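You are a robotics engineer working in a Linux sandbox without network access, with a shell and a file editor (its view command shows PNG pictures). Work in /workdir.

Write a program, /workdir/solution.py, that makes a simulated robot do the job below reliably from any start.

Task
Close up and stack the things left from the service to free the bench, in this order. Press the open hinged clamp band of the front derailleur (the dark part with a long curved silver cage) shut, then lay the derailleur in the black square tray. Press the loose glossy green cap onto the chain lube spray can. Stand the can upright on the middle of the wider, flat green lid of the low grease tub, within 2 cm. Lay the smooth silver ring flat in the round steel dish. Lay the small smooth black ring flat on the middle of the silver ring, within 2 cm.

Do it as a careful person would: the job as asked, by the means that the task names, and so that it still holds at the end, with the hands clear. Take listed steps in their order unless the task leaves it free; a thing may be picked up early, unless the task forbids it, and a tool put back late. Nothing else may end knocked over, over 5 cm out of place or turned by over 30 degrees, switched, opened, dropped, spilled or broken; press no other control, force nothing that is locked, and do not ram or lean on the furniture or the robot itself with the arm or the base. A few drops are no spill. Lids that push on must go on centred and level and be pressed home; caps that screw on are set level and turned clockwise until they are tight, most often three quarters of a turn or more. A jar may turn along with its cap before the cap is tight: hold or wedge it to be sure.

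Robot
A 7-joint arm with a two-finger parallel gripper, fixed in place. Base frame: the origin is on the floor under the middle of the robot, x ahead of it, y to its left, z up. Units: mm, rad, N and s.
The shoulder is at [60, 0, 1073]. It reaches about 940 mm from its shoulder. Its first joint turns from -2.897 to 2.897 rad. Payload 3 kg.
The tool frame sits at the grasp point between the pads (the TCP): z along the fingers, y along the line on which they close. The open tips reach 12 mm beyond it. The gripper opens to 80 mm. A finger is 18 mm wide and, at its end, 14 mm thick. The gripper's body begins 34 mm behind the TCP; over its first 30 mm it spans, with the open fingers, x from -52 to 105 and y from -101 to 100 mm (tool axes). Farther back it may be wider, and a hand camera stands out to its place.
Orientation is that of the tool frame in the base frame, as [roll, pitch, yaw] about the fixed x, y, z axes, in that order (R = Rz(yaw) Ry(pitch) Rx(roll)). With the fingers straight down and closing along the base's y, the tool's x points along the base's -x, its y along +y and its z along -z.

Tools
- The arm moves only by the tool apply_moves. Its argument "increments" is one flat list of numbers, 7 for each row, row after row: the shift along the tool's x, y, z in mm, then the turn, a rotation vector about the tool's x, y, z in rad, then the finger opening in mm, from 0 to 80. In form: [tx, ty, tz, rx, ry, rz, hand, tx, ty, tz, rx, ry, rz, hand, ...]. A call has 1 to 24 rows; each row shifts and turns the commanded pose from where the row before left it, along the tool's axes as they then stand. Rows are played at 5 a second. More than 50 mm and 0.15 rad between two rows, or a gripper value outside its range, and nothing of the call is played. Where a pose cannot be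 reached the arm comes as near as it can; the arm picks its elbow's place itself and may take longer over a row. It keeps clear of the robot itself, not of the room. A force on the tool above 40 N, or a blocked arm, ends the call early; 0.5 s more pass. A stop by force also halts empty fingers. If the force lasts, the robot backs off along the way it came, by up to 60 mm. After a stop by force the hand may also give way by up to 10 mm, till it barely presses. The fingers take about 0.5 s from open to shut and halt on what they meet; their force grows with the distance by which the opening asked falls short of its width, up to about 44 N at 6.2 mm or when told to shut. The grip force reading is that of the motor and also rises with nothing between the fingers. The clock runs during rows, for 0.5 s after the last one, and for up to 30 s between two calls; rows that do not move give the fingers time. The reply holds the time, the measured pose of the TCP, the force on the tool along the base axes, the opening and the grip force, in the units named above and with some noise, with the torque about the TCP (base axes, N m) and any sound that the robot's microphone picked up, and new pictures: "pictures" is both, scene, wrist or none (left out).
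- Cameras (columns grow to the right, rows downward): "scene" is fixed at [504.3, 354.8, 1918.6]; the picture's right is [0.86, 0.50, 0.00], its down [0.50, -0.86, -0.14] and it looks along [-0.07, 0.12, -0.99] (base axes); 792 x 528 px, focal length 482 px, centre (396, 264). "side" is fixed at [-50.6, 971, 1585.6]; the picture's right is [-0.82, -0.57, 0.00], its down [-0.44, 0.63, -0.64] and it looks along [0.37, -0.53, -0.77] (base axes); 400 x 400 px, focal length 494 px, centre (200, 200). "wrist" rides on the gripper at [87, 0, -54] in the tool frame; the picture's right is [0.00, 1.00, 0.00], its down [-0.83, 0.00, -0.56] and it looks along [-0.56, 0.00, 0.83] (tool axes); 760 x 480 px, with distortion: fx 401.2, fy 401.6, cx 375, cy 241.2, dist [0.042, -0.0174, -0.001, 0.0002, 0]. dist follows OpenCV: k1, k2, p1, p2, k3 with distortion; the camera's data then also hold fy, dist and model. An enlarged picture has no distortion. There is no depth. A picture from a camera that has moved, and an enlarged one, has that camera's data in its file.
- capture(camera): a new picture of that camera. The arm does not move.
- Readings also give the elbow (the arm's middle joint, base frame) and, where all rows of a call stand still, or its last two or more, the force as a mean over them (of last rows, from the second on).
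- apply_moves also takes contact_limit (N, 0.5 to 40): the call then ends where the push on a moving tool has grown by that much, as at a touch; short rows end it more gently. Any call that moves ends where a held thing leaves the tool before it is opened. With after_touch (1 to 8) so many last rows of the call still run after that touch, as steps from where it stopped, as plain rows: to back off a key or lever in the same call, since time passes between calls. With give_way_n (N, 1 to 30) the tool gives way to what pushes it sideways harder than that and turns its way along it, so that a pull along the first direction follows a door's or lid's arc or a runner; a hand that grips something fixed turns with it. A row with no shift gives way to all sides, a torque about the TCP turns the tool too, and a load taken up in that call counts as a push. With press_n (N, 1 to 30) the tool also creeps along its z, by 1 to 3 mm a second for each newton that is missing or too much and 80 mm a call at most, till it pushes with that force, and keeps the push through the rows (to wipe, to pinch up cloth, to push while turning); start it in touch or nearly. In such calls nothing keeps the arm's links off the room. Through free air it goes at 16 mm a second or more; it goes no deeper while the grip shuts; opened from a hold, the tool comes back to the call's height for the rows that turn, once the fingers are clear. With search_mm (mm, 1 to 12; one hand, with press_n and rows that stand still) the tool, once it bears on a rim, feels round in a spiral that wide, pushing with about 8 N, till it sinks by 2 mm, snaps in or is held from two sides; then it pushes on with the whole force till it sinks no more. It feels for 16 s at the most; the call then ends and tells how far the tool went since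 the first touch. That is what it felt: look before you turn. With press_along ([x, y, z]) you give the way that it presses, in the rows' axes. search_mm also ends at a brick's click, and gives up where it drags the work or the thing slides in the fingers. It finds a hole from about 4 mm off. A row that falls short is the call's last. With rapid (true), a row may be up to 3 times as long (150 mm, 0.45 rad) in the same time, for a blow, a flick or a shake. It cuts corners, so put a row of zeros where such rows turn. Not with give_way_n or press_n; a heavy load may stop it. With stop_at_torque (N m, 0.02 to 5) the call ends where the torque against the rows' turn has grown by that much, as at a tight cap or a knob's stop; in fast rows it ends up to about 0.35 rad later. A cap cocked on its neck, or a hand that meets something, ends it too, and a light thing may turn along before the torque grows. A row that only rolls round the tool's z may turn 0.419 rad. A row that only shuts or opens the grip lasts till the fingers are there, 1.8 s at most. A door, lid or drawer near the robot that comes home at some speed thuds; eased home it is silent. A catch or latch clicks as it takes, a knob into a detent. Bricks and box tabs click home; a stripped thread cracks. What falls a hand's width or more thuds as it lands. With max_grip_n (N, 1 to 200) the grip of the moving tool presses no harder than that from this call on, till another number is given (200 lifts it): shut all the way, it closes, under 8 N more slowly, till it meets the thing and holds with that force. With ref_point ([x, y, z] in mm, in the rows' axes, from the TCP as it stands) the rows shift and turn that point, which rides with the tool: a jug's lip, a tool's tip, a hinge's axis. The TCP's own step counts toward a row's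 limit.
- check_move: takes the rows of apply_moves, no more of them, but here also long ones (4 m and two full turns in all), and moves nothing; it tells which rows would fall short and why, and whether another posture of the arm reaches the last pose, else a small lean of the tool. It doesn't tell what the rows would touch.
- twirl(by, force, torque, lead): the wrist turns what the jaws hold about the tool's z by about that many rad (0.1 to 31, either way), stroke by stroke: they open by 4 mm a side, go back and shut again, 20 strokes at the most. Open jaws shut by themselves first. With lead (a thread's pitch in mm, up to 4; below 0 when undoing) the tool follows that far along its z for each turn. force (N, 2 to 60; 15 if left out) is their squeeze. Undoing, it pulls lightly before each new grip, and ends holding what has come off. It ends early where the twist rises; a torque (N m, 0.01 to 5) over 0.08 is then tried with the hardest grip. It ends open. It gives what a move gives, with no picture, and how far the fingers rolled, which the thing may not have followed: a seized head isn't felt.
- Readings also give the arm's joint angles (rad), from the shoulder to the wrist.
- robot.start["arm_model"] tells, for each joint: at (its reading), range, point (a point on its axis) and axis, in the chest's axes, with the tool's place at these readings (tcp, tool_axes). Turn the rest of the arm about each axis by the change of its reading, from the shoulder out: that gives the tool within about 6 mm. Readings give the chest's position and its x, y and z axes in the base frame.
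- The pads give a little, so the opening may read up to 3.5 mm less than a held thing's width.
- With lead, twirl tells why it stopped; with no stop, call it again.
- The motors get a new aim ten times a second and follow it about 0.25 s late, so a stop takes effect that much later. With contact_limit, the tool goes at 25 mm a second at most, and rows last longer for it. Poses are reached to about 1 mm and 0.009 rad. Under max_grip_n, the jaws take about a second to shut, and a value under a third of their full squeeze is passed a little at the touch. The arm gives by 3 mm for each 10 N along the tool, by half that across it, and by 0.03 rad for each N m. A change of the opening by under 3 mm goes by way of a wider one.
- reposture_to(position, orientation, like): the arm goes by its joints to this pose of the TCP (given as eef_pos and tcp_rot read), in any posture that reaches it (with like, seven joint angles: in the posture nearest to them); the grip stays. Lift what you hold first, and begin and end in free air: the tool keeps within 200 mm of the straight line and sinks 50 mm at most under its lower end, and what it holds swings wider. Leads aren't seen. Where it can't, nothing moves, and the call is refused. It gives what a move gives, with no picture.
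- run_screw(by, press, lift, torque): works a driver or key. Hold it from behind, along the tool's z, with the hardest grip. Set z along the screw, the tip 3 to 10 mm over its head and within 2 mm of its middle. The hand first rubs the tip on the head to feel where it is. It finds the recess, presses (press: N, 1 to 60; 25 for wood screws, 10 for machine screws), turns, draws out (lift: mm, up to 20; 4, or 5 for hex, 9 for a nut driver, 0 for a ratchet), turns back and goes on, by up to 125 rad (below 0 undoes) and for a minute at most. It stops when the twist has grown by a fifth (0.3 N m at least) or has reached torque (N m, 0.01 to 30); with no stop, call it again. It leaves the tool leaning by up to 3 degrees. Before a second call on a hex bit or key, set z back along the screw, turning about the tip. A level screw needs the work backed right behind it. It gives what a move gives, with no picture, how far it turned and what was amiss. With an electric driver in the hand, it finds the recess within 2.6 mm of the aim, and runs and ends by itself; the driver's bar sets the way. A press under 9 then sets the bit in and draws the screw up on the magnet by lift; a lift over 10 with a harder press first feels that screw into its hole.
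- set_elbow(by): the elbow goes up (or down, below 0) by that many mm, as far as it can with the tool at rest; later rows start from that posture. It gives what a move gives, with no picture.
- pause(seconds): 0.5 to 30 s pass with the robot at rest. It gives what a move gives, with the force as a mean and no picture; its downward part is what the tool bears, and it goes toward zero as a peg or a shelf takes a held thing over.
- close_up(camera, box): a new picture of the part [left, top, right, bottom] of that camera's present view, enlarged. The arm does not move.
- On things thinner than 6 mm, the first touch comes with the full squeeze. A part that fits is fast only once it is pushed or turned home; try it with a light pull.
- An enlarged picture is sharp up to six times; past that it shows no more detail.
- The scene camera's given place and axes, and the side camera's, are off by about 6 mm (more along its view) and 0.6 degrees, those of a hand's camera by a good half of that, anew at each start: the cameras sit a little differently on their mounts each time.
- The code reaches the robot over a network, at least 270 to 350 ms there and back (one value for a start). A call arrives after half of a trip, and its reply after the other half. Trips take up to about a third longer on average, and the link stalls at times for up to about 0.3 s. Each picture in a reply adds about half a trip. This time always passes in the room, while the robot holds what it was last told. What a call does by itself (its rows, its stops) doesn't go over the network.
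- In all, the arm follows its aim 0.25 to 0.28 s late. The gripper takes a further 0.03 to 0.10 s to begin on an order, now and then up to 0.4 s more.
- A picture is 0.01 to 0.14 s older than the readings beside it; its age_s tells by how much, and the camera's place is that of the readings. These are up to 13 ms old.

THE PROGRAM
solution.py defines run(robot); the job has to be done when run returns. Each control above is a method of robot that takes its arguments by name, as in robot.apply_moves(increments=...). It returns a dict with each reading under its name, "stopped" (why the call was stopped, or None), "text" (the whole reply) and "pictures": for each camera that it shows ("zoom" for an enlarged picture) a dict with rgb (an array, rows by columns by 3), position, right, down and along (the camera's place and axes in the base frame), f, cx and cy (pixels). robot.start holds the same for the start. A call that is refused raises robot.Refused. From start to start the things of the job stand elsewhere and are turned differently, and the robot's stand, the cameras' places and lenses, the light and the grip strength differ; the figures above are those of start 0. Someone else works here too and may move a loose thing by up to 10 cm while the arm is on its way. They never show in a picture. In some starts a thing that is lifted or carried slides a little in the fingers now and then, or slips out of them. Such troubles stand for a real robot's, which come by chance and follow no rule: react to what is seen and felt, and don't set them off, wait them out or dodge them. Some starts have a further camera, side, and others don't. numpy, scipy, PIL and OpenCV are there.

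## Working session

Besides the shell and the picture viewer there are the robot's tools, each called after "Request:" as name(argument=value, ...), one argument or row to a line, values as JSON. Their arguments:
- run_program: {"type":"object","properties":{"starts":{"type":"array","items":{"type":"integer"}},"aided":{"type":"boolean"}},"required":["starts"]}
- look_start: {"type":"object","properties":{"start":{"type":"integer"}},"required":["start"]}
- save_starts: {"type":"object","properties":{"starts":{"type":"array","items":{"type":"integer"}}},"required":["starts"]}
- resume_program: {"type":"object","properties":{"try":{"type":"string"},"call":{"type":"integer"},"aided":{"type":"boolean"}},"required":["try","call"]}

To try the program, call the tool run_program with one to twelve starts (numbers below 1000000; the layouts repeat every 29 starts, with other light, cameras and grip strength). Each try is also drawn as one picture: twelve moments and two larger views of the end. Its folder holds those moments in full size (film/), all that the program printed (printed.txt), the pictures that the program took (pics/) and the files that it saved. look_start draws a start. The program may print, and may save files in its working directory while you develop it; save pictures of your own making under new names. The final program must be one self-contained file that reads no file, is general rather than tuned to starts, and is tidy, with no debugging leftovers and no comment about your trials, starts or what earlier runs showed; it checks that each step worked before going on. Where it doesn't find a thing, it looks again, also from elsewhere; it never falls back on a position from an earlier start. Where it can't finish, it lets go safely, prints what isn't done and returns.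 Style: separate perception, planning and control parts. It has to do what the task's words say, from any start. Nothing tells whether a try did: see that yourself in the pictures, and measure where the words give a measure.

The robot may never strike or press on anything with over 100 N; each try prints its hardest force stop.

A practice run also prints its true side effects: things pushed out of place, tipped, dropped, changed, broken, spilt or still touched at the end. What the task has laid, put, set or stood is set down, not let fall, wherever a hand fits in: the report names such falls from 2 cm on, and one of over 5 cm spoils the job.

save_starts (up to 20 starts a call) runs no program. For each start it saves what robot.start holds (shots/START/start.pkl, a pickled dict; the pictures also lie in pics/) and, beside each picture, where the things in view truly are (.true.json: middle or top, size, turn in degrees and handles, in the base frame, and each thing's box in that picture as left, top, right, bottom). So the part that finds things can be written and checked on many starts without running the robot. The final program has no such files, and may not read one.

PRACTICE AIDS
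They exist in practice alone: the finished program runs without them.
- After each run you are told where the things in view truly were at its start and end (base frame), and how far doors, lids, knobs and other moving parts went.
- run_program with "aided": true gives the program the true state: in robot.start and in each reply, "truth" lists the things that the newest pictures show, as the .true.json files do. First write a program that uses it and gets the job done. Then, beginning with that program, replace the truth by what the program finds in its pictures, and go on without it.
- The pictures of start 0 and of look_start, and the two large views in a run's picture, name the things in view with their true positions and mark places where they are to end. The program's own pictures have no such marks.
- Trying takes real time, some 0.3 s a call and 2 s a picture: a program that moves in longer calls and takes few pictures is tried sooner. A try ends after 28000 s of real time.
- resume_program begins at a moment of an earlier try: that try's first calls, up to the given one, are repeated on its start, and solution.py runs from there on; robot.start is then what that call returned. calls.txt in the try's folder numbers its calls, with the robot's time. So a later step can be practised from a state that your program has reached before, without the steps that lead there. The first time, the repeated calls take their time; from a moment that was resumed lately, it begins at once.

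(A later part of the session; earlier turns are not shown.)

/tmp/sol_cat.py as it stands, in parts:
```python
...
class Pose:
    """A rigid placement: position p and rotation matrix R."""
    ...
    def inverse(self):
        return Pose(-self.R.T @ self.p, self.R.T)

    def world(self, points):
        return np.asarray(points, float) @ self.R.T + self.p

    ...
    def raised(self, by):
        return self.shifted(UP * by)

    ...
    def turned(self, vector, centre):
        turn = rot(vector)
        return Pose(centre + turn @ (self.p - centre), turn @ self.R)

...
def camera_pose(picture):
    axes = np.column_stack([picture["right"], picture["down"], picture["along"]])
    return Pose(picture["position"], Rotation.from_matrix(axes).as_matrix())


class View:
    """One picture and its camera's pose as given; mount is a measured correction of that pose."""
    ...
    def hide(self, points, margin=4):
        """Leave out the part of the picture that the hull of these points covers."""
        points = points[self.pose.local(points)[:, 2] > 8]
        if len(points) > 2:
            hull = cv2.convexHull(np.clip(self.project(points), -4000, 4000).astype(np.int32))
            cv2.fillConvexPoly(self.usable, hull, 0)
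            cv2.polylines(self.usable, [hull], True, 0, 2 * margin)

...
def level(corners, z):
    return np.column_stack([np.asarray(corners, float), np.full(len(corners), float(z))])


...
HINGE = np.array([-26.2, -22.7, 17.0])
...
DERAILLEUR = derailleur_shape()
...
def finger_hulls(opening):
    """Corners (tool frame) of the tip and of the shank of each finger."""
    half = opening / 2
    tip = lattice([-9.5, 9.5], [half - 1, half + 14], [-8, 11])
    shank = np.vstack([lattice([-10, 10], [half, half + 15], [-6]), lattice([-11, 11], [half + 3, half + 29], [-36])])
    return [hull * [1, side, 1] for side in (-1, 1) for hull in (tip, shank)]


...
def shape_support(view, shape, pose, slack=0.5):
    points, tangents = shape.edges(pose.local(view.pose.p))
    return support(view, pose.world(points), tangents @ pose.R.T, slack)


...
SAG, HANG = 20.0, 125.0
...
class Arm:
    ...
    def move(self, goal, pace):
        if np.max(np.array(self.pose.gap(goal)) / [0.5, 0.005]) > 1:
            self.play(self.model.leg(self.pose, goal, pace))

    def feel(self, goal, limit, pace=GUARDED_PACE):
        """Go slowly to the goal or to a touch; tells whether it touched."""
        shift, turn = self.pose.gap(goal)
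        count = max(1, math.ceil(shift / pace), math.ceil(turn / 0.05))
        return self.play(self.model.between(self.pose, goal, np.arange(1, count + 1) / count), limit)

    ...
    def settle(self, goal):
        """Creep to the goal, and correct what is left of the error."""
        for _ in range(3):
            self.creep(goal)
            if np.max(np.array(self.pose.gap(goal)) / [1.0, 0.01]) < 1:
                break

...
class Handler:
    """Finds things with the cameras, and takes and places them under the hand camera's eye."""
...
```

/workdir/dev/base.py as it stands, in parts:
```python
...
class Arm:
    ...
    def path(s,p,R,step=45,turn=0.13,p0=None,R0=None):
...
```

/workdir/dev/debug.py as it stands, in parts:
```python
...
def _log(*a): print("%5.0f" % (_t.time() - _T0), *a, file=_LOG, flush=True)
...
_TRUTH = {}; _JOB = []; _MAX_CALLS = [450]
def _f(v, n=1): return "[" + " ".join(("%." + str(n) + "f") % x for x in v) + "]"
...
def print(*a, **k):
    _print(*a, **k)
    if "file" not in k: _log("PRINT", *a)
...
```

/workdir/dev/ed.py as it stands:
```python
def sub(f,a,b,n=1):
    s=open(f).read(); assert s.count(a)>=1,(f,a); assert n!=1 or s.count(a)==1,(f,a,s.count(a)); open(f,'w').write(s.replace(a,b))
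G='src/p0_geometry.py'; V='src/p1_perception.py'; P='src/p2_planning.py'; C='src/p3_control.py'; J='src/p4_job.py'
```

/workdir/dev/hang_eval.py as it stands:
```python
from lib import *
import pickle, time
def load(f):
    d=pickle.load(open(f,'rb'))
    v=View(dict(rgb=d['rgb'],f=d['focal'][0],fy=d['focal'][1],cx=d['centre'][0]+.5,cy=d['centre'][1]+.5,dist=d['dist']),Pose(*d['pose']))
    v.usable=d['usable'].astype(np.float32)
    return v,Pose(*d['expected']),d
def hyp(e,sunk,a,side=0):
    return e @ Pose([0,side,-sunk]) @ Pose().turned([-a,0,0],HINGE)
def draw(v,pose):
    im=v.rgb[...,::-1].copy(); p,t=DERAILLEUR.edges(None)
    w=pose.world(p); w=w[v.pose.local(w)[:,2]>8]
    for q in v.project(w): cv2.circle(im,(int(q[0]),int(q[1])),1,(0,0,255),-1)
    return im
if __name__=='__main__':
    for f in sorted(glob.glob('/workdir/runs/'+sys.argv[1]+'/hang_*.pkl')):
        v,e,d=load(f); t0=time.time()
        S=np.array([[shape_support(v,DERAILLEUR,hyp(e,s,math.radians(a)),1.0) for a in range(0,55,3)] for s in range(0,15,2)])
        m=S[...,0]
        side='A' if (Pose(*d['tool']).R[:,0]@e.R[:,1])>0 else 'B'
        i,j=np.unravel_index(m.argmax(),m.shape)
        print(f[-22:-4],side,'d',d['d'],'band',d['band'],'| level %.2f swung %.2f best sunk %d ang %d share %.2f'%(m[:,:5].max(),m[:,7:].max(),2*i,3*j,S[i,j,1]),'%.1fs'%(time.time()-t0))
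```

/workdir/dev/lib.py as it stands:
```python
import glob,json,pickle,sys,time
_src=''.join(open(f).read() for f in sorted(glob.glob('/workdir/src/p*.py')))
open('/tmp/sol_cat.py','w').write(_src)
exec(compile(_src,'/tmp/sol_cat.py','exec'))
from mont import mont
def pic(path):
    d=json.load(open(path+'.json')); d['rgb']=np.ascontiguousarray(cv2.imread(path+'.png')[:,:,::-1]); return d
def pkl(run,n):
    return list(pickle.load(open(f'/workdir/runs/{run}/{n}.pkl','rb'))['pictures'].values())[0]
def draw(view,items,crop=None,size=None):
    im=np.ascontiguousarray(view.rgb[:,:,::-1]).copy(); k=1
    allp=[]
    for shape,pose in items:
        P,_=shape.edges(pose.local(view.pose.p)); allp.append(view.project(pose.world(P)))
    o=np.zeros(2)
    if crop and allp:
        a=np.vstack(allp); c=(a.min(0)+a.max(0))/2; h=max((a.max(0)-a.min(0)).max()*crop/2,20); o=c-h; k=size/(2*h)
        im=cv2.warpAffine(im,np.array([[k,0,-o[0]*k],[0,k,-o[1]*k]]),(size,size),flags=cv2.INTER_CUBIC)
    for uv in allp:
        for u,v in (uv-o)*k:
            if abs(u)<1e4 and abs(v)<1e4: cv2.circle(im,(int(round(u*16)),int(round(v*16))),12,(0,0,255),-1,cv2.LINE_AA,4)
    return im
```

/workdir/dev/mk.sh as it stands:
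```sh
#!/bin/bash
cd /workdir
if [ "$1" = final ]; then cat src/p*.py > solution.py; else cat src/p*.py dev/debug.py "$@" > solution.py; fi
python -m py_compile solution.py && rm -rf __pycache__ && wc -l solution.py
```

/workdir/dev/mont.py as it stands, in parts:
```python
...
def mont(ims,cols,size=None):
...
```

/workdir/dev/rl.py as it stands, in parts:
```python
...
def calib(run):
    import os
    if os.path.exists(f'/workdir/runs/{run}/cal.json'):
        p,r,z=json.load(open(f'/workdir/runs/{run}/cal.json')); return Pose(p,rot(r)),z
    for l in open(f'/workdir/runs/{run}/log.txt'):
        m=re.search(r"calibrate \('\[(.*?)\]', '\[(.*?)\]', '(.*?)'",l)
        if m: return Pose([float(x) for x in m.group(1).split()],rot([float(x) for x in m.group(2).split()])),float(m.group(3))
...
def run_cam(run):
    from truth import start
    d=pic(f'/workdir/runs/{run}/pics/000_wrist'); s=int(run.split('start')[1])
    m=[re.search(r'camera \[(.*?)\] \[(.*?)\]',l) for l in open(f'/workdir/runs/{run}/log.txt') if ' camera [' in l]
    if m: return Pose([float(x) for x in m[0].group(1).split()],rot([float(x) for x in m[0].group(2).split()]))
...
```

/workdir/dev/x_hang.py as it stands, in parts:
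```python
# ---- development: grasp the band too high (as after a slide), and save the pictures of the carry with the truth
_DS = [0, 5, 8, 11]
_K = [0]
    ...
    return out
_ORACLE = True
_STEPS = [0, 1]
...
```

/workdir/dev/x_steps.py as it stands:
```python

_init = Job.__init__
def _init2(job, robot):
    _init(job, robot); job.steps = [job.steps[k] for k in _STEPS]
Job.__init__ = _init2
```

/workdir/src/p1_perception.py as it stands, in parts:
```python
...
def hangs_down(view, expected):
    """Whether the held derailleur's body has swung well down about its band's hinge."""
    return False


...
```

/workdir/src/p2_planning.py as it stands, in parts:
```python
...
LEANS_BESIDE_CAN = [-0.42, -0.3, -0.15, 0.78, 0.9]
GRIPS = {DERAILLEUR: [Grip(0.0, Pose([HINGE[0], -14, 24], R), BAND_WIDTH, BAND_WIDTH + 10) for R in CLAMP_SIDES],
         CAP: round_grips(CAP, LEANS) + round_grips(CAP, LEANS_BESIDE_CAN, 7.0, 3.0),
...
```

```bash
cd /workdir/dev && cat > /tmp/t1.py <<'EOF'
import sys; sys.path.insert(0,'/workdir/dev')
from hang_eval import *
import rl
cam=rl.run_cam('064_start135'); mount=rl.calib('064_start135')[0]
v0,e0,d0=load('/workdir/runs/064_start135/hang_001.pkl')
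held=Pose(*d0['tool']).inverse()@e0
ims=[]
for n in ('096','101'):
    d=pic(f'/workdir/runs/062_start135/pics/{n}_wrist')
    cam=Pose(cam.p,cam.R); mount=Pose(mount.p,mount.R)
    tool=camera_pose(d)@cam.inverse()
    v=View(d,None,mount)
    for hull in finger_hulls(15.8): v.hide(tool.world(hull))
    e=tool@held
    R=[(shape_support(v,DERAILLEUR,hyp(e,s,math.radians(a),y),1.0)[0],s,a,y) for s in range(-4,17,2) for a in range(0,55,3) for y in range(-16,17,2)]
    R.sort(reverse=True); print(R[:4]); print('y=0',[r for r in R if r[3]==0][:3],'level',[r for r in R if r[3]==0 and r[2]<13 and r[1]>=0][:1],'level any',[r for r in R if r[2]<13][:1])
    ims.append(draw(v,hyp(e,R[0][1],math.radians(R[0][2]),R[0][3])))
cv2.imwrite('/tmp/m.png',mont(ims,2))
EOF
python /tmp/t1.py
```

```text
[(0.5849777293769921, 6, 39, 6), (0.5673735800570499, 6, 51, 8), (0.5669620854499262, 4, 51, 6), (0.5636023705652455, 8, 51, 10)]
y=0 [(0.5177254969916856, 14, 30, 0), (0.5069555996295199, 8, 36, 0), (0.5031944462135409, -2, 51, 0)] level [(0.4077835727655093, 2, 9, 0)] level any [(0.4509021237603539, 2, 12, 8)]
[(0.6194236544106304, 16, 51, -4), (0.6051705569331332, -4, 42, 8), (0.603812262537277, 14, 51, -4), (0.6022002719418172, -4, 42, 2)]
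y=0 [(0.5432659669214549, -4, 33, 0), (0.5210416320136815, 16, 54, 0), (0.5174074001692824, 14, 39, 0)] level [(0.42363745118505575, 4, 12, 0)] level any [(0.506402362509148, 10, 0, 16)]
```

View /tmp/m.png

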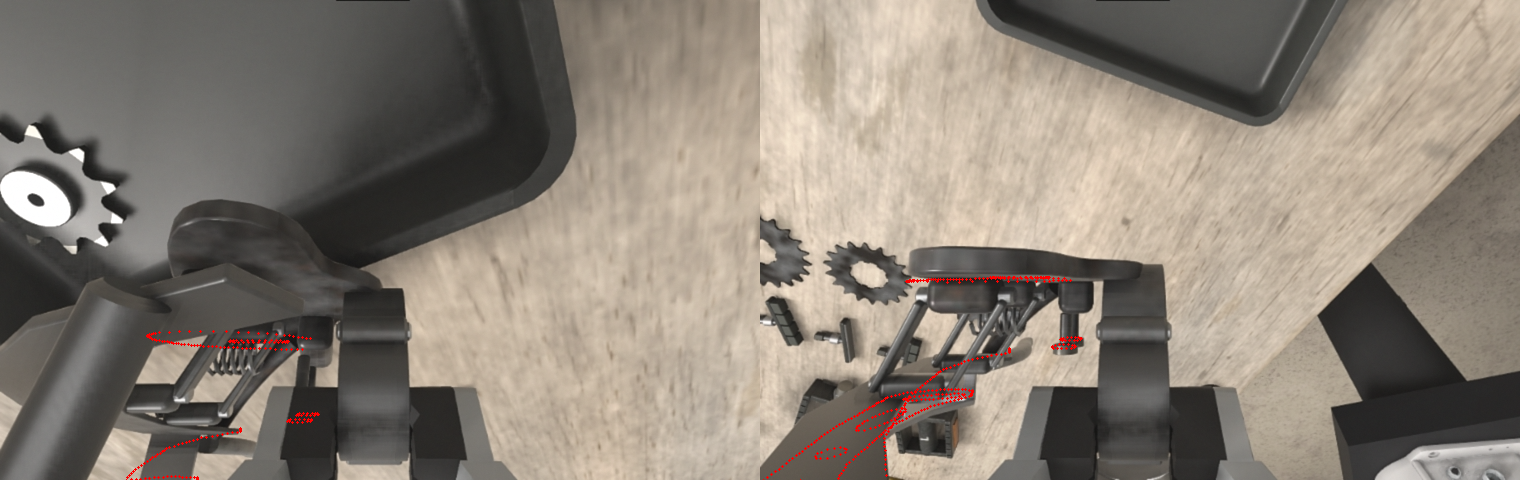

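```bash
cd /workdir/dev && sed -i 's/for s in range(-4,17,2) for a in range(0,55,3) for y in range(-16,17,2)/for s in range(0,31,2) for a in range(0,64,3) for y in range(-30,9,2)/' /tmp/t1.py && python /tmp/t1.py
```

```text
[(0.5849777293769921, 6, 39, 6), (0.5673735800570499, 6, 51, 8), (0.5669620854499262, 4, 51, 6), (0.5587895356416777, 6, 48, 8)]
y=0 [(0.5177254969916856, 14, 30, 0), (0.5069555996295199, 8, 36, 0), (0.4953902326744219, 2, 39, 0)] level [(0.4077835727655093, 2, 9, 0)] level any [(0.4509021237603539, 2, 12, 8)]
[(0.6194236544106304, 16, 51, -4), (0.603812262537277, 14, 51, -4), (0.603382752981871, 18, 48, -2), (0.6026695127168401, 18, 48, -4)]
y=0 [(0.5820504573411572, 20, 48, 0), (0.5791954972311895, 22, 48, 0), (0.548966540181997, 20, 51, 0)] level [(0.42363745118505575, 4, 12, 0)] level any [(0.4803791199503398, 14, 0, 8)]
```

View /tmp/m.png

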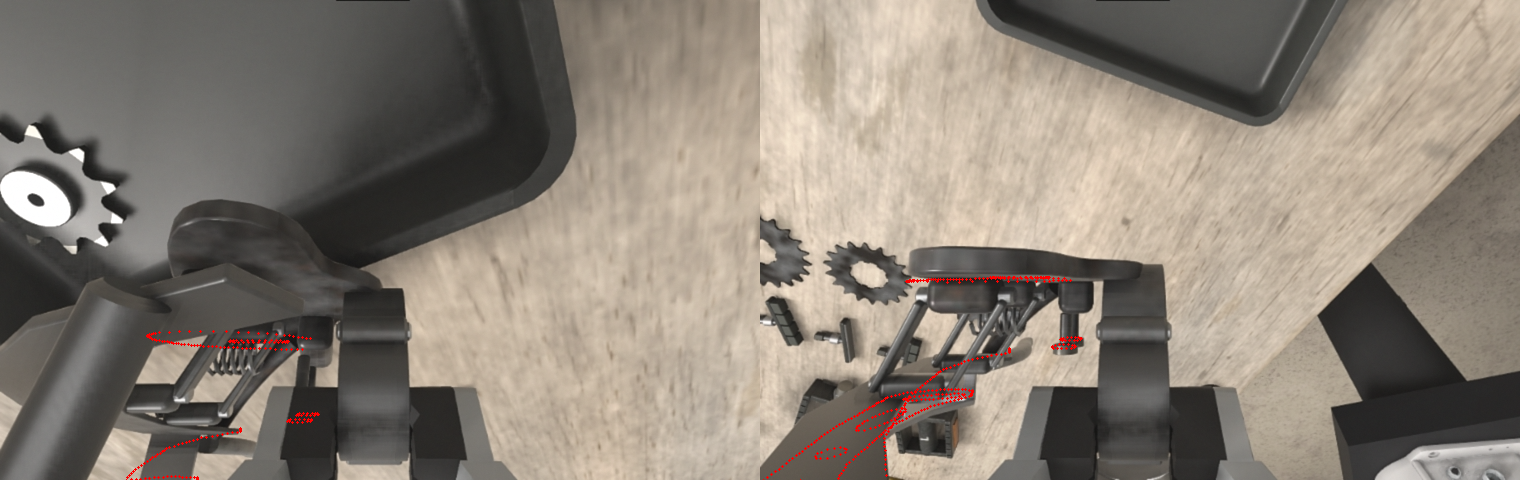

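```bash
cd /workdir && cat > /tmp/e2.py <<'EOF'
import sys; sys.path.insert(0,'dev')
from ed import *
sub(V,'''    """Whether the held derailleur's body has swung well down about its band's hinge."""
    return False
''','''    """Whether the held derailleur shows clearly better swung far down about its band's hinge than nearly level."""
    def match(degrees, depths):
        poses = [expected @ Pose().turned([-math.radians(angle), 0, 0], HINGE).raised(-depth)
                 for angle in degrees for depth in depths]
        return max(shape_support(view, DERAILLEUR, pose, 1.0)[0] for pose in poses)

    return match(range(18, 55, 3), range(0, 21, 2)) > match(range(0, 16, 3), range(-2, 9, 2)) + 0.05
''')
EOF
python /tmp/e2.py && cat > dev/x_depth.py <<'EOF'

_APP = Handler.approach
def _app(h, shape, plan, rise):
    goal = _APP(h, shape, plan, rise)
    if shape is DERAILLEUR and h.hold is None and h.arm.jaws > 10:
        arm = h.arm
        arm.settle(goal.raised(40)); arm.settle(goal.raised(3))
        t = arm.feel(goal.raised(-12), 3.0, 0.7)
        _log("DEPTH", t, "tcp z %.1f" % (arm.pose.p[2] - h.bench.poses[DERAILLEUR].p[2]), "true %.1f" % (arm.pose.p[2] - 760), _f(arm.reply["force"]), _f(arm.reply["torque"], 2), _f(arm.pose.R[:, 2], 3), "side", "AB"[int(arm.pose.R[:, 0] @ h.bench.poses[DERAILLEUR].R[:, 1] < 0)])
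        arm.move(goal.raised(20), 4)
    return goal
Handler.approach = _app
_HD = hangs_down
def hangs_down(view, expected):
    out = _HD(view, expected)
    _log("   HANG?", out, "true tilt", _TRUTH["front derailleur"].get("tilt"), "band", _TRUTH.get("band"))
    return out
_STEPS = [0, 1]
EOF
dev/mk.sh dev/x_depth.py dev/x_steps.py; cd dev; cat > /tmp/t2.py <<'EOF'
import sys; sys.path.insert(0,'/workdir/dev')
from hang_eval import *
import rl
bad=0
for f in sorted(glob.glob('/workdir/runs/064*/hang_*.pkl')):
    v,e,d=load(f); o=hangs_down(v,e)
    if o!=(d['band']>17): print(f,o,d['band']); bad+=1
print('bad',bad)
cam=rl.run_cam('064_start135'); mount=rl.calib('064_start135')[0]
v0,e0,d0=load('/workdir/runs/064_start135/hang_001.pkl')
held=Pose(*d0['tool']).inverse()@e0
for n in ('096','101'):
    d=pic(f'/workdir/runs/062_start135/pics/{n}_wrist')
    cam=Pose(cam.p,cam.R); mount=Pose(mount.p,mount.R)
    tool=camera_pose(d)@cam.inverse()
    v=View(d,None,mount)
    for hull in finger_hulls(15.8): v.hide(tool.world(hull))
    print(n,hangs_down(v,tool@held))
EOF
python /tmp/t2.py
```

```text
2158 solution.py
bad 0
096 True
101 True
```

Request:
run_program(
  starts=[1,5,14],
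  aided=true,
)

```text
start 1: the program ran to its end; ended at 259 s after 113 calls; force stops 0; side effects: none; picture: runs/065_start1/film.png
truly, at the start (base frame, mm): derailleur clamp band middle [412.0, -450.0, 798.0], turned to 100.0 degrees (shut 0.0, open 100.0); front derailleur middle [417.0, -494.0, 778.0], turned -137.0 degrees; gear tray top [310.0, -693.0, 763.0], turned 40.0 degrees; chain lube can middle [940.0, -6.0, 841.0], turned 137.0 degrees; grease tub lid middle [781.0, -202.0, 802.0], turned -135.0 degrees; headset cup middle [506.0, -420.0, 766.0], turned 17.0 degrees; parts dish top [598.0, -288.0, 774.0], turned 174.0 degrees; headset spacer middle [556.0, -466.0, 765.0], turned 21.0 degrees
truly, at the end (base frame, mm): derailleur clamp band middle [328.0, -676.0, 790.0], turned to 0.1 degrees (shut 0.0, open 100.0); front derailleur middle [302.0, -685.0, 782.0], turned -160.0 degrees; gear tray top [310.0, -693.0, 763.0], turned 40.0 degrees; chain lube can middle [940.0, -6.0, 841.0], turned 137.0 degrees; grease tub lid middle [781.0, -202.0, 802.0], turned -135.0 degrees; headset cup middle [506.0, -420.0, 766.0], turned 17.0 degrees; parts dish top [598.0, -288.0, 774.0], turned 174.0 degrees; headset spacer middle [556.0, -466.0, 765.0], turned 21.0 degrees; derailleur cage middle [266.0, -683.0, 806.0], slid to -0.0 (shut 0.0, open 12.0); gear tray middle [310.0, -693.0, 777.0], turned 40.0 degrees; derailleur cable arm middle [300.0, -773.0, 802.0], turned to -0.0 degrees (shut 0.0, open 25.0); jockey wheel middle [370.0, -721.0, 767.0], turned 160.0 degrees; jockey wheel middle [320.0, -771.0, 767.0], turned 140.0 degrees; saddle middle [183.0, -918.0, 793.0], turned 148.0 degrees; 16-tooth sprocket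 middle [580.0, -594.0, 761.0], turned -135.0 degrees; kickstand foot middle [392.0, -965.0, 771.0], slid to 0.0 (shut 0.0, open 40.0)
truly, parts that move: derailleur clamp band turns from 0 (shut) to 100 (open) degrees: 100 at the start, -0 to 100 on the way, 0.1 at the end; left pedal spindle turns from 0 (shut) to 360 (open) degrees: -0 at the start, -0 to -0 on the way, -0 at the end; derailleur cage slides from 0 (shut) to 12 (open) mm: -0 at the start, -0 to -0 on the way, -0 at the end; right pedal spindle turns from 0 (shut) to 360 (open) degrees: -0 at the start, -0 to -0 on the way, -0 at the end; derailleur cable arm turns from 0 (shut) to 25 (open) degrees: -0 at the start, -0 to -0 on the way, -0 at the end; bell lever turns from 0 (shut) to 20 (open) degrees: -0 at the start, -0 to -0 on the way, -0 at the end; lamp key slides from 0 (shut) to 2 (open) mm: -0 at the start, -0 to -0 on the way, -0 at the end; kickstand foot slides from 0 (shut) to 40 (open) mm: 0 at the start, 0 to 0 on the way, 0 at the end
All steps are done.

start 5: the program ran to its end; ended at 267 s after 121 calls; force stops 0; side effects: none; picture: runs/065_start5/film.png
truly, at the start (base frame, mm): derailleur clamp band middle [650.0, 389.0, 798.0], turned to 100.0 degrees (shut 0.0, open 100.0); front derailleur middle [607.0, 376.0, 778.0], turned 145.0 degrees; gear tray top [799.0, 319.0, 763.0], turned -145.0 degrees; chain lube can middle [21.0, 803.0, 841.0], turned 5.0 degrees; grease tub lid middle [237.0, 746.0, 802.0], turned -45.0 degrees; headset cup middle [389.0, 365.0, 766.0], turned -134.0 degrees; parts dish top [341.0, 501.0, 774.0], turned 152.0 degrees; headset spacer middle [497.0, 353.0, 765.0], turned -170.0 degrees; steel parts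 dish middle [341.0, 501.0, 781.0], turned 152.0 degrees; derailleur cable arm middle [535.0, 327.0, 798.0], turned to -0.0 degrees (shut 0.0, open 25.0); derailleur cage middle [588.0, 407.0, 802.0], slid to -0.0 (shut 0.0, open 12.0)
truly, at the end (base frame, mm): derailleur clamp band middle [788.0, 266.0, 790.0], turned to -0.0 degrees (shut 0.0, open 100.0); front derailleur middle [795.0, 293.0, 782.0], turned 75.0 degrees; gear tray top [800.0, 319.0, 763.0], turned -145.0 degrees; chain lube can middle [21.0, 803.0, 841.0], turned 5.0 degrees; grease tub lid middle [237.0, 746.0, 802.0], turned -45.0 degrees; headset cup middle [389.0, 365.0, 766.0], turned -134.0 degrees; parts dish top [341.0, 501.0, 774.0], turned 152.0 degrees; headset spacer middle [497.0, 353.0, 765.0], turned -170.0 degrees; derailleur cable arm middle [724.0, 344.0, 802.0], turned to -0.0 degrees (shut 0.0, open 25.0); derailleur cage middle [818.0, 322.0, 806.0], slid to -0.0 (shut 0.0, open 12.0); jockey wheel middle [742.0, 353.0, 767.0], turned -25.0 degrees; gear tray middle [800.0, 319.0, 777.0], turned -145.0 degrees; jockey wheel middle [797.0, 397.0, 767.0], turned -45.0 degrees; saddle middle [954.0, 148.0, 793.0], turned -122.0 degrees; 16-tooth sprocket middle [629.0, 544.0, 761.0], turned -45.0 degrees; kickstand foot middle [1000.0, 357.0, 771.0], slid to 0.0 (shut 0.0, open 40.0)
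truly, parts that move: derailleur clamp band turns from 0 (shut) to 100 (open) degrees: 100 at the start, -0 to 100 on the way, -0 at the end; derailleur cable arm turns from 0 (shut) to 25 (open) degrees: -0 at the start, -0 to -0 on the way, -0 at the end; derailleur cage slides from 0 (shut) to 12 (open) mm: -0 at the start, -0 to -0 on the way, -0 at the end; left pedal spindle turns from 0 (shut) to 360 (open) degrees: -0 at the start, -0 to -0 on the way, -0 at the end; bell lever turns from 0 (shut) to 20 (open) degrees: -0 at the start, -0 to -0 on the way, -0 at the end; kickstand foot slides from 0 (shut) to 40 (open) mm: 0 at the start, 0 to 0 on the way, 0 at the end; kickstand lock collar turns from 0 (shut) to 180 (open) degrees: -0 at the start, -0 to -0 on the way, -0 at the end
All steps are done.

start 14: the program ran to its end; ended at 248 s after 110 calls; force stops 0; side effects: none; picture: runs/065_start14/film.png
truly, at the start (base frame, mm): derailleur clamp band middle [722.0, -79.0, 798.0], turned to 100.0 degrees (shut 0.0, open 100.0); front derailleur middle [683.0, -57.0, 778.0], turned 98.0 degrees; gear tray top [753.0, -237.0, 763.0], turned 89.0 degrees; chain lube can middle [527.0, 605.0, 841.0], turned -121.0 degrees; grease tub lid middle [695.0, 460.0, 802.0], turned -90.0 degrees; headset cup middle [533.0, -44.0, 766.0], turned -131.0 degrees; parts dish top [634.0, 269.0, 774.0], turned 107.0 degrees; headset spacer middle [592.0, 114.0, 765.0], turned 63.0 degrees; steel parts dish middle [634.0, 269.0, 781.0], turned 107.0 degrees; lid middle [560.0, 440.0, 783.0], turned -90.0 degrees; derailleur cable arm middle [598.0, -37.0, 798.0], turned to -0.0 degrees (shut 0.0, open 25.0); grease tub middle [695.0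, 460.0, 782.0], turned -90.0 degrees; derailleur cage middle [693.0, -22.0, 802.0], slid to -0.0 (shut 0.0, open 12.0)
truly, at the end (base frame, mm): derailleur clamp band middle [742.0, -242.0, 790.0], turned to 0.1 degrees (shut 0.0, open 100.0); front derailleur middle [717.0, -232.0, 782.0], turned 158.0 degrees; gear tray top [753.0, -237.0, 763.0], turned 89.0 degrees; chain lube can middle [527.0, 605.0, 841.0], turned -121.0 degrees; grease tub lid middle [695.0, 460.0, 802.0], turned -90.0 degrees; headset cup middle [533.0, -44.0, 766.0], turned -131.0 degrees; parts dish top [634.0, 269.0, 774.0], turned 107.0 degrees; headset spacer middle [592.0, 114.0, 765.0], turned 63.0 degrees; derailleur cable arm middle [657.0, -296.0, 802.0], turned to -0.0 degrees (shut 0.0, open 25.0); derailleur cage middle [691.0, -205.0, 806.0], slid to -0.0 (shut 0.0, open 12.0); gear tray middle [753.0, -237.0, 777.0], turned 89.0 degrees; jockey wheel middle [818.0, -281.0, 767.0], turned -171.0 degrees; saddle middle [779.0, -470.0, 793.0], turned -167.0 degrees; jockey wheel middle [814.0, -210.0, 767.0], turned -151.0 degrees; kickstand foot middle [959.0, -355.0, 771.0], slid to 0.0 (shut 0.0, open 40.0); kickstand lock collar middle [962.0, -354.0, 771.0], turned to -0.0 degrees (shut 0.0, open 180.0)
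truly, parts that move: derailleur clamp band turns from 0 (shut) to 100 (open) degrees: 100 at the start, -0 to 100 on the way, 0.1 at the end; derailleur cable arm turns from 0 (shut) to 25 (open) degrees: -0 at the start, -0 to -0 on the way, -0 at the end; derailleur cage slides from 0 (shut) to 12 (open) mm: -0 at the start, -0 to -0 on the way, -0 at the end; left pedal spindle turns from 0 (shut) to 360 (open) degrees: -0 at the start, -0 to -0 on the way, -0 at the end; bell lever turns from 0 (shut) to 20 (open) degrees: -0 at the start, -0 to -0 on the way, -0 at the end; kickstand foot slides from 0 (shut) to 40 (open) mm: 0 at the start, 0 to 0 on the way, 0 at the end; kickstand lock collar turns from 0 (shut) to 180 (open) degrees: -0 at the start, -0 to -0 on the way, -0 at the end
All steps are done.
```

```bash
cd /workdir && grep -h "DEPTH" runs/065_*/log.txt; grep -h "HANG" runs/065_*/log.txt | awk '{print $3,$8}' | sort | uniq -c
```

```text
  133 DEPTH True tcp z 17.7 true 18.1 [-0.2 0.6 0.4] [-0.06 0.03 -0.03] [-0.001 -0.001 -1.000] side B
  139 DEPTH True tcp z 18.3 true 18.0 [0.0 0.2 0.2] [-0.01 0.00 0.01] [0.002 0.002 -1.000] side A
  134 DEPTH True tcp z 18.2 true 17.9 [-0.2 -1.1 1.0] [0.05 0.07 -0.01] [-0.002 0.004 -1.000] side A
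     23 False -0.0
      6 False 1.0
```

```bash
cd /workdir && cat > /tmp/e3.py <<'EOF'
import sys; sys.path.insert(0,'dev')
from ed import *
sub(P,'Pose([HINGE[0], -14, 24], R)','Pose([HINGE[0], -14, 21], R)')
sub('dev/x_hang.py','_DS = [0, 5, 8, 11]','_DS = [6, 12]')
sub('dev/x_hang.py','_ORACLE = True','_ORACLE = False')
sub('dev/x_hang.py','''    _log("   HANG?"''','''    _log("   HANG?"''')
EOF
python /tmp/e3.py; sed -i 's/_DS = \[6, 12\]/_DS = [13, 10, 6]/' dev/x_hang.py; cat dev/x_slip.py; dev/mk.sh dev/x_hang.py dev/x_steps.py
```

```text
# ---- development: let the load go in mid carry, a number of times for each listed thing
import random, traceback
_WHICH = {DERAILLEUR: 2}; _STEPS = [0, 1]; _LATE = 0.0; _SEED = 0
TRIES_A_STEP, TRIES_IN_ALL = 6, 20
_move = Arm.move
def _move2(arm, goal, pace):
    h = _JOB[0].handler
    if not h.hold or not _WHICH.get(h.hold.shape) or flat_distance(arm.pose.p, goal.p) < 40: return _move(arm, goal, pace)
    if {"relocate", "recover"} & {f.name for f in traceback.extract_stack()}: return _move(arm, goal, pace)
    _WHICH[h.hold.shape] -= 1; rnd = random.Random(int(h.robot.start["eef_pos"][0] * 10) + 7 * sum(_WHICH.values()) + _SEED)
    way = arm.model.leg(arm.pose, goal, pace); n = max(1, len(way) - 2); k = rnd.randrange(int(_LATE * n), n); way = way[:k + 3]
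    if len(way) > 24: arm.play(way[:-12]); k -= len(way) - 12; way = way[-12:]
    rows = [[*a.local(b.p), *rotvec(a.R.T @ b.R), 0 if i < k else 80] for i, (a, b) in enumerate(zip([arm.pose] + way, way))]
    arm.read(h.robot.apply_moves(increments=np.ravel(rows).tolist()))
    arm.weight(); arm.set_jaws(0)
    raise Setback("deliberate slip at height %.0f" % (arm.pose.p[2] - h.bench.height))
Arm.move = _move2
_init = Job.__init__
def _init2(job, robot):
    _init(job, robot); job.steps = [job.steps[k] for k in _STEPS]
Job.__init__ = _init2
2172 solution.py
```

Request:
run_program(
  starts=[0,7,12,20,26],
  aided=true,
)

```text
start 0: the program ran to its end; ended at 351 s after 138 calls; force stops 0; side effects: none; picture: runs/066_start0/film.png
truly, at the start (base frame, mm): derailleur clamp band middle [569.0, 411.0, 798.0], turned to 100.0 degrees (shut 0.0, open 100.0); front derailleur middle [525.0, 406.0, 778.0], turned 134.0 degrees; gear tray top [728.0, 289.0, 763.0], turned 64.0 degrees; chain lube can middle [312.0, 670.0, 841.0], turned 77.0 degrees; grease tub lid middle [237.0, 746.0, 802.0], turned -45.0 degrees; headset cup middle [462.0, 552.0, 766.0], turned 40.0 degrees; parts dish top [295.0, 491.0, 774.0], turned 46.0 degrees; headset spacer middle [405.0, 384.0, 765.0], turned 177.0 degrees; steel parts dish middle [295.0, 491.0, 781.0], turned 46.0 degrees; lid middle [156.0, 636.0, 783.0], turned -45.0 degrees
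truly, at the end (base frame, mm): derailleur clamp band middle [729.0, 307.0, 790.0], turned to 0.3 degrees (shut 0.0, open 100.0); front derailleur middle [713.0, 285.0, 782.0], turned -126.0 degrees; gear tray top [729.0, 290.0, 763.0], turned 64.0 degrees; chain lube can middle [312.0, 670.0, 841.0], turned 77.0 degrees; grease tub lid middle [237.0, 746.0, 802.0], turned -45.0 degrees; headset cup middle [462.0, 552.0, 766.0], turned 40.0 degrees; parts dish top [295.0, 491.0, 774.0], turned 46.0 degrees; headset spacer middle [405.0, 384.0, 765.0], turned 177.0 degrees; derailleur cable arm middle [760.0, 211.0, 802.0], turned to -0.0 degrees (shut 0.0, open 25.0); derailleur cage middle [681.0, 266.0, 806.0], slid to -0.0 (shut 0.0, open 12.0); jockey wheel middle [769.0, 223.0, 767.0], turned 164.0 degrees; gear tray middle [729.0, 290.0, 777.0], turned 64.0 degrees; jockey wheel middle [795.0, 288.0, 767.0], turned -176.0 degrees; saddle middle [954.0, 148.0, 793.0], turned -122.0 degrees; kickstand foot middle [1000.0, 357.0, 771.0], slid to 0.0 (shut 0.0, open 40.0); kickstand lock collar middle [1002.0, 359.0, 771.0], turned to -0.0 degrees (shut 0.0, open 180.0)
truly, parts that move: derailleur clamp band turns from 0 (shut) to 100 (open) degrees: 100 at the start, -0 to 100 on the way, 0.3 at the end; derailleur cable arm turns from 0 (shut) to 25 (open) degrees: -0 at the start, -0 to -0 on the way, -0 at the end; derailleur cage slides from 0 (shut) to 12 (open) mm: -0 at the start, -0 to -0 on the way, -0 at the end; left pedal spindle turns from 0 (shut) to 360 (open) degrees: -0 at the start, -0 to -0 on the way, -0 at the end; kickstand foot slides from 0 (shut) to 40 (open) mm: 0 at the start, 0 to 0 on the way, 0 at the end; kickstand lock collar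 turns from 0 (shut) to 180 (open) degrees: -0 at the start, -0 to -0 on the way, -0 at the end
lay the derailleur in the tray: the derailleur has swung down in the fingers
All steps are done.

start 7: the program ran to its end; ended at 873 s after 305 calls; force stops 0; side effects: none; picture: runs/066_start7/film.png
truly, at the start (base frame, mm): derailleur clamp band middle [580.0, 504.0, 798.0], turned to 100.0 degrees (shut 0.0, open 100.0); front derailleur middle [539.0, 487.0, 778.0], turned 151.0 degrees; gear tray top [703.0, 403.0, 763.0], turned 148.0 degrees; chain lube can middle [102.0, 868.0, 841.0], turned -33.0 degrees; grease tub lid middle [202.0, 781.0, 802.0], turned -45.0 degrees; headset cup middle [424.0, 402.0, 766.0], turned -135.0 degrees; parts dish top [293.0, 633.0, 774.0], turned -45.0 degrees; headset spacer middle [346.0, 496.0, 765.0], turned 90.0 degrees; derailleur cable arm middle [471.0, 431.0, 798.0], turned to -0.0 degrees (shut 0.0, open 25.0)
truly, at the end (base frame, mm): derailleur clamp band middle [705.0, 391.0, 790.0], turned to -0.0 degrees (shut 0.0, open 100.0); front derailleur middle [683.0, 374.0, 782.0], turned -141.0 degrees; gear tray top [705.0, 402.0, 763.0], turned 149.0 degrees; chain lube can middle [102.0, 868.0, 841.0], turned -33.0 degrees; grease tub lid middle [202.0, 781.0, 802.0], turned -45.0 degrees; headset cup middle [424.0, 402.0, 766.0], turned -135.0 degrees; parts dish top [293.0, 633.0, 774.0], turned -45.0 degrees; headset spacer middle [346.0, 496.0, 765.0], turned 90.0 degrees; derailleur cable arm middle [711.0, 290.0, 802.0], turned to -0.0 degrees (shut 0.0, open 25.0); derailleur cage middle [648.0, 364.0, 806.0], slid to -0.0 (shut 0.0, open 12.0); gear tray middle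 [705.0, 402.0, 777.0], turned 149.0 degrees; jockey wheel middle [775.0, 436.0, 767.0], turned -111.0 degrees; jockey wheel middle [713.0, 468.0, 767.0], turned -91.0 degrees; saddle middle [918.0, 183.0, 793.0], turned -122.0 degrees; kickstand foot middle [965.0, 392.0, 771.0], slid to 0.0 (shut 0.0, open 40.0); kickstand lock collar middle [966.0, 394.0, 771.0], turned to -0.0 degrees (shut 0.0, open 180.0)
truly, parts that move: derailleur clamp band turns from 0 (shut) to 100 (open) degrees: 100 at the start, -0 to 100 on the way, -0 at the end; derailleur cable arm turns from 0 (shut) to 25 (open) degrees: -0 at the start, -0 to -0 on the way, -0 at the end; derailleur cage slides from 0 (shut) to 12 (open) mm: -0 at the start, -0 to -0 on the way, -0 at the end; left pedal spindle turns from 0 (shut) to 360 (open) degrees: -0 at the start, -0 to -0 on the way, -0 at the end; right pedal spindle turns from 0 (shut) to 360 (open) degrees: -0 at the start, -0 to -0 on the way, -0 at the end; bell lever turns from 0 (shut) to 20 (open) degrees: -0 at the start, -0 to -0 on the way, -0 at the end; kickstand foot slides from 0 (shut) to 40 (open) mm: 0 at the start, 0 to 0 on the way, 0 at the end; kickstand lock collar turns from 0 (shut) to 180 (open) degrees: -0 at the start, -0 to -0 on the way, -0 at the end
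lay the derailleur in the tray: the derailleur has swung down in the fingers
lay the derailleur in the tray: the derailleur has swung down in the fingers
lay the derailleur in the tray: the derailleur has swung down in the fingers
lay the derailleur in the tray: the derailleur has swung down in the fingers
press the clamp band shut: it no longer holds
lay the derailleur in the tray: the derailleur left the fingers
freeing the hand: stopped in row 1: the held thing left the tool; the commanded pose is now the measured one
press the clamp band shut: it no longer holds
All steps are done.

start 12: the program ran to its end; ended at 491 s after 183 calls; force stops 0; side effects: none; picture: runs/066_start12/film.png
truly, at the start (base frame, mm): derailleur clamp band middle [598.0, 232.0, 798.0], turned to 100.0 degrees (shut 0.0, open 100.0); front derailleur middle [642.0, 234.0, 778.0], turned -50.0 degrees; gear tray top [834.0, 81.0, 763.0], turned -47.0 degrees; chain lube can middle [182.0, 687.0, 841.0], turned 140.0 degrees; grease tub lid middle [343.0, 499.0, 802.0], turned -45.0 degrees; headset cup middle [576.0, 281.0, 766.0], turned -36.0 degrees; parts dish top [406.0, 307.0, 774.0], turned 40.0 degrees; headset spacer middle [538.0, 173.0, 765.0], turned 50.0 degrees; derailleur cage middle [653.0, 198.0, 802.0], slid to -0.0 (shut 0.0, open 12.0); steel parts dish middle [406.0, 307.0, 781.0], turned 40.0 degrees; jockey wheel middle [757.0, 66.0, 767.0], turned 53.0 degrees; derailleur cable arm middle [726.0, 262.0, 798.0], turned to -0.0 degrees (shut 0.0, open 25.0); jockey wheel middle [809.0, 19.0, 767.0], turned 73.0 degrees
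truly, at the end (base frame, mm): derailleur clamp band middle [817.0, 89.0, 790.0], turned to 0.1 degrees (shut 0.0, open 100.0); front derailleur middle [843.0, 95.0, 782.0], turned 13.0 degrees; gear tray top [836.0, 81.0, 763.0], turned -47.0 degrees; chain lube can middle [182.0, 687.0, 841.0], turned 140.0 degrees; grease tub lid middle [343.0, 499.0, 802.0], turned -45.0 degrees; headset cup middle [576.0, 281.0, 766.0], turned -36.0 degrees; parts dish top [406.0, 307.0, 774.0], turned 40.0 degrees; headset spacer middle [538.0, 173.0, 765.0], turned 50.0 degrees; derailleur cage middle [880.0, 89.0, 806.0], slid to -0.0 (shut 0.0, open 12.0); jockey wheel middle [811.0, 19.0, 767.0], turned 73.0 degrees; gear tray middle [836.0, 81.0, 777.0], turned -47.0 degrees; jockey wheel middle [759.0, 67.0, 767.0], turned 53.0 degrees; derailleur cable arm middle [855.0, 182.0, 802.0], turned to -0.0 degrees (shut 0.0, open 25.0); saddle middle [1060.0, -100.0, 793.0], turned -122.0 degrees; 16-tooth sprocket middle [735.0, 297.0, 761.0], turned -45.0 degrees; kickstand foot middle [1106.0, 109.0, 771.0], slid to 0.0 (shut 0.0, open 40.0)
truly, parts that move: derailleur clamp band turns from 0 (shut) to 100 (open) degrees: 100 at the start, -0 to 100 on the way, 0.1 at the end; derailleur cage slides from 0 (shut) to 12 (open) mm: -0 at the start, -0 to -0 on the way, -0 at the end; derailleur cable arm turns from 0 (shut) to 25 (open) degrees: -0 at the start, -0 to -0 on the way, -0 at the end; left pedal spindle turns from 0 (shut) to 360 (open) degrees: -0 at the start, -0 to -0 on the way, -0 at the end; bell lever turns from 0 (shut) to 20 (open) degrees: -0 at the start, -0 to -0 on the way, -0 at the end; right pedal spindle turns from 0 (shut) to 360 (open)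 degrees: -0 at the start, -0 to -0 on the way, -0 at the end; lamp key slides from 0 (shut) to 2 (open) mm: -0 at the start, -0 to -0 on the way, -0 at the end; kickstand foot slides from 0 (shut) to 40 (open) mm: 0 at the start, 0 to 0 on the way, 0 at the end
lay the derailleur in the tray: the derailleur has swung down in the fingers
lay the derailleur in the tray: the derailleur has swung down in the fingers
All steps are done.

start 20: the program ran to its end; ended at 358 s after 141 calls; force stops 0; side effects: none; picture: runs/066_start20/film.png
truly, at the start (base frame, mm): derailleur clamp band middle [549.0, 399.0, 798.0], turned to 100.0 degrees (shut 0.0, open 100.0); front derailleur middle [581.0, 430.0, 778.0], turned -8.0 degrees; gear tray top [739.0, 325.0, 763.0], turned -41.0 degrees; chain lube can middle [49.0, 690.0, 841.0], turned 146.0 degrees; grease tub lid middle [237.0, 746.0, 802.0], turned -45.0 degrees; headset cup middle [481.0, 542.0, 766.0], turned 149.0 degrees; parts dish top [357.0, 599.0, 774.0], turned 34.0 degrees; headset spacer middle [407.0, 374.0, 765.0], turned 54.0 degrees; lid middle [155.0, 636.0, 783.0], turned -45.0 degrees; steel parts dish middle [357.0, 599.0, 781.0], turned 34.0 degrees; grease tub middle [237.0, 746.0, 782.0], turned -45.0 degrees
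truly, at the end (base frame, mm): derailleur clamp band middle [724.0, 327.0, 790.0], turned to -0.0 degrees (shut 0.0, open 100.0); front derailleur middle [750.0, 336.0, 782.0], turned 19.0 degrees; gear tray top [740.0, 325.0, 763.0], turned -41.0 degrees; chain lube can middle [49.0, 690.0, 841.0], turned 146.0 degrees; grease tub lid middle [237.0, 746.0, 802.0], turned -45.0 degrees; headset cup middle [481.0, 542.0, 766.0], turned 149.0 degrees; parts dish top [357.0, 599.0, 774.0], turned 34.0 degrees; headset spacer middle [407.0, 374.0, 765.0], turned 54.0 degrees; derailleur cage middle [787.0, 333.0, 806.0], slid to -0.0 (shut 0.0, open 12.0); jockey wheel middle [722.0, 262.0, 767.0], turned 79.0 degrees; gear tray middle [740.0, 325.0, 777.0], turned -41.0 degrees; derailleur cable arm middle [753.0, 424.0, 802.0], turned to -0.0 degrees (shut 0.0, open 25.0); jockey wheel middle [665.0, 303.0, 767.0], turned 59.0 degrees; saddle middle [953.0, 148.0, 793.0], turned -122.0 degrees; kickstand foot middle [1000.0, 357.0, 771.0], slid to 0.0 (shut 0.0, open 40.0); kickstand lock collar middle [1001.0, 359.0, 771.0], turned to -0.0 degrees (shut 0.0, open 180.0)
truly, parts that move: derailleur clamp band turns from 0 (shut) to 100 (open) degrees: 100 at the start, -0 to 100 on the way, -0 at the end; derailleur cage slides from 0 (shut) to 12 (open) mm: -0 at the start, -0 to -0 on the way, -0 at the end; derailleur cable arm turns from 0 (shut) to 25 (open) degrees: -0 at the start, -0 to -0 on the way, -0 at the end; left pedal spindle turns from 0 (shut) to 360 (open) degrees: -0 at the start, -0 to -0 on the way, -0 at the end; bell lever turns from 0 (shut) to 20 (open) degrees: -0 at the start, -0 to -0 on the way, -0 at the end; kickstand foot slides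 from 0 (shut) to 40 (open) mm: 0 at the start, 0 to 0 on the way, 0 at the end; kickstand lock collar turns from 0 (shut) to 180 (open) degrees: -0 at the start, -0 to -0 on the way, -0 at the end
lay the derailleur in the tray: the derailleur has swung down in the fingers
All steps are done.

start 26: the program ran to its end; ended at 359 s after 143 calls; force stops 0; side effects: none; picture: runs/066_start26/film.png
truly, at the start (base frame, mm): derailleur clamp band middle [698.0, 3.0, 798.0], turned to 100.0 degrees (shut 0.0, open 100.0); front derailleur middle [686.0, 46.0, 778.0], turned 53.0 degrees; gear tray top [757.0, -248.0, 763.0], turned 97.0 degrees; chain lube can middle [692.0, 608.0, 841.0], turned -125.0 degrees; grease tub lid middle [695.0, 410.0, 802.0], turned -90.0 degrees; headset cup middle [524.0, 136.0, 766.0], turned 113.0 degrees; parts dish top [655.0, 240.0, 774.0], turned -90.0 degrees; headset spacer middle [546.0, -67.0, 765.0], turned 6.0 degrees; derailleur cable arm middle [640.0, 121.0, 798.0], turned to -0.0 degrees (shut 0.0, open 25.0); lid middle [560.0, 390.0, 783.0], turned -90.0 degrees; steel parts dish middle [655.0, 240.0, 781.0], turned -90.0 degrees; derailleur cage middle [719.0, 64.0, 802.0], slid to -0.0 (shut 0.0, open 12.0)
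truly, at the end (base frame, mm): derailleur clamp band middle [729.0, -248.0, 790.0], turned to 0.1 degrees (shut 0.0, open 100.0); front derailleur middle [754.0, -259.0, 782.0], turned -23.0 degrees; gear tray top [758.0, -248.0, 763.0], turned 97.0 degrees; chain lube can middle [692.0, 608.0, 841.0], turned -125.0 degrees; grease tub lid middle [695.0, 410.0, 802.0], turned -90.0 degrees; headset cup middle [524.0, 136.0, 766.0], turned 113.0 degrees; parts dish top [655.0, 240.0, 774.0], turned -90.0 degrees; headset spacer middle [546.0, -67.0, 765.0], turned 6.0 degrees; derailleur cage middle [780.0, -285.0, 806.0], slid to -0.0 (shut 0.0, open 12.0); gear tray middle [758.0, -248.0, 777.0], turned 97.0 degrees; derailleur cable arm middle [815.0, -195.0, 802.0], turned to -0.0 degrees (shut 0.0, open 25.0); jockey wheel middle [828.0, -282.0, 767.0], turned -163.0 degrees; jockey wheel middle [814.0, -213.0, 767.0], turned -143.0 degrees; saddle middle [779.0, -520.0, 793.0], turned -167.0 degrees; kickstand foot middle [959.0, -405.0, 771.0], slid to 0.0 (shut 0.0, open 40.0); kickstand lock collar middle [962.0, -405.0, 771.0], turned to -0.0 degrees (shut 0.0, open 180.0)
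truly, parts that move: derailleur clamp band turns from 0 (shut) to 100 (open) degrees: 100 at the start, -0 to 100 on the way, 0.1 at the end; derailleur cable arm turns from 0 (shut) to 25 (open) degrees: -0 at the start, -0 to -0 on the way, -0 at the end; derailleur cage slides from 0 (shut) to 12 (open) mm: -0 at the start, -0 to -0 on the way, -0 at the end; left pedal spindle turns from 0 (shut) to 360 (open) degrees: -0 at the start, -0 to -0 on the way, -0 at the end; right pedal spindle turns from 0 (shut) to 360 (open) degrees: -0 at the start, -0 to -0 on the way, -0 at the end; bell lever turns from 0 (shut) to 20 (open) degrees: -0 at the start, -0 to -0 on the way, -0 at the end; kickstand foot slides from 0 (shut) to 40 (open) mm: 0 at the start, 0 to 0 on the way, 0 at the end; kickstand lock collar turns from 0 (shut) to 180 (open) degrees: -0 at the start, -0 to -0 on the way, -0 at the end
lay the derailleur in the tray: the derailleur has swung down in the fingers
All steps are done.
```

```bash
cd /workdir && for f in runs/066_*; do echo == $f; grep -h "FAKE\|HANG\|PRINT\|TRUTH-MOVED" $f/log.txt | awk '/HANG/{printf "<%s %s> ", substr($3,1,1),$10; next} {print ""; printf "%s ", substr($0,7,110)}'; echo; done
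```

```text
== runs/066_start0

FAKE slide 13 <T 35.9> 
PRINT lay the derailleur in the tray: the derailleur has swung down in the fingers 
FAKE slide 10 <F 0.0> <F 0.0> <F 0.0> <F 0.0> <F 0.0> <F 0.0> <F 1.1> <F 1.1> <F 1.1> <F 1.1> <F 1.1> 
PRINT All steps are done. 
== runs/066_start12

FAKE slide 13 <T 35.7> 
PRINT lay the derailleur in the tray: the derailleur has swung down in the fingers 
FAKE slide 10 <T 37.1> 
PRINT lay the derailleur in the tray: the derailleur has swung down in the fingers 
FAKE slide 6 <F 0.2> <F 0.2> <F 0.2> <F 0.2> <F 0.2> <F 0.2> <F 1.1> <F 1.1> <F 1.1> <F 1.1> <F 1.1> 
PRINT All steps are done. 
== runs/066_start20

FAKE slide 13 <T 35.7> 
PRINT lay the derailleur in the tray: the derailleur has swung down in the fingers 
FAKE slide 10 <F 0.1> <F 0.1> <F 0.1> <F 0.1> <F 0.1> <F 0.1> <F 0.1> <F 0.1> 
PRINT All steps are done. 
== runs/066_start26

FAKE slide 13 <T 29.8> 
PRINT lay the derailleur in the tray: the derailleur has swung down in the fingers 
FAKE slide 10 <F 0.1> <F 0.1> <F 0.1> <F 0.1> <F 0.1> <F 0.1> <F 0.1> <F 1.1> <F 1.1> <F 1.1> <F 1.1> <F 1.1> <F 1.1> 
PRINT All steps are done. 
== runs/066_start7

FAKE slide 13 <T 36.5> 
PRINT lay the derailleur in the tray: the derailleur has swung down in the fingers 
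FAKE slide 10 <T 20.4> 
PRINT lay the derailleur in the tray: the derailleur has swung down in the fingers 
FAKE slide 6 <T 40.8> 
PRINT lay the derailleur in the tray: the derailleur has swung down in the fingers <F 9.1> <F 9.1> <F 9.1> <F 9.1> <T 52.5> 
PRINT lay the derailleur in the tray: the derailleur has swung down in the fingers 
PRINT press the clamp band shut: it no longer holds <F -0.0> 
PRINT lay the derailleur in the tray: the derailleur left the fingers 
PRINT freeing the hand: stopped in row 1: the held thing left the tool; the commanded pose is now the measured 
PRINT press the clamp band shut: it no longer holds <F -0.0> <F -0.0> <F -0.0> <F -0.0> <F -0.0> <F -0.0> <F -0.0> <F -0.0> 
PRINT All steps are done. 
```

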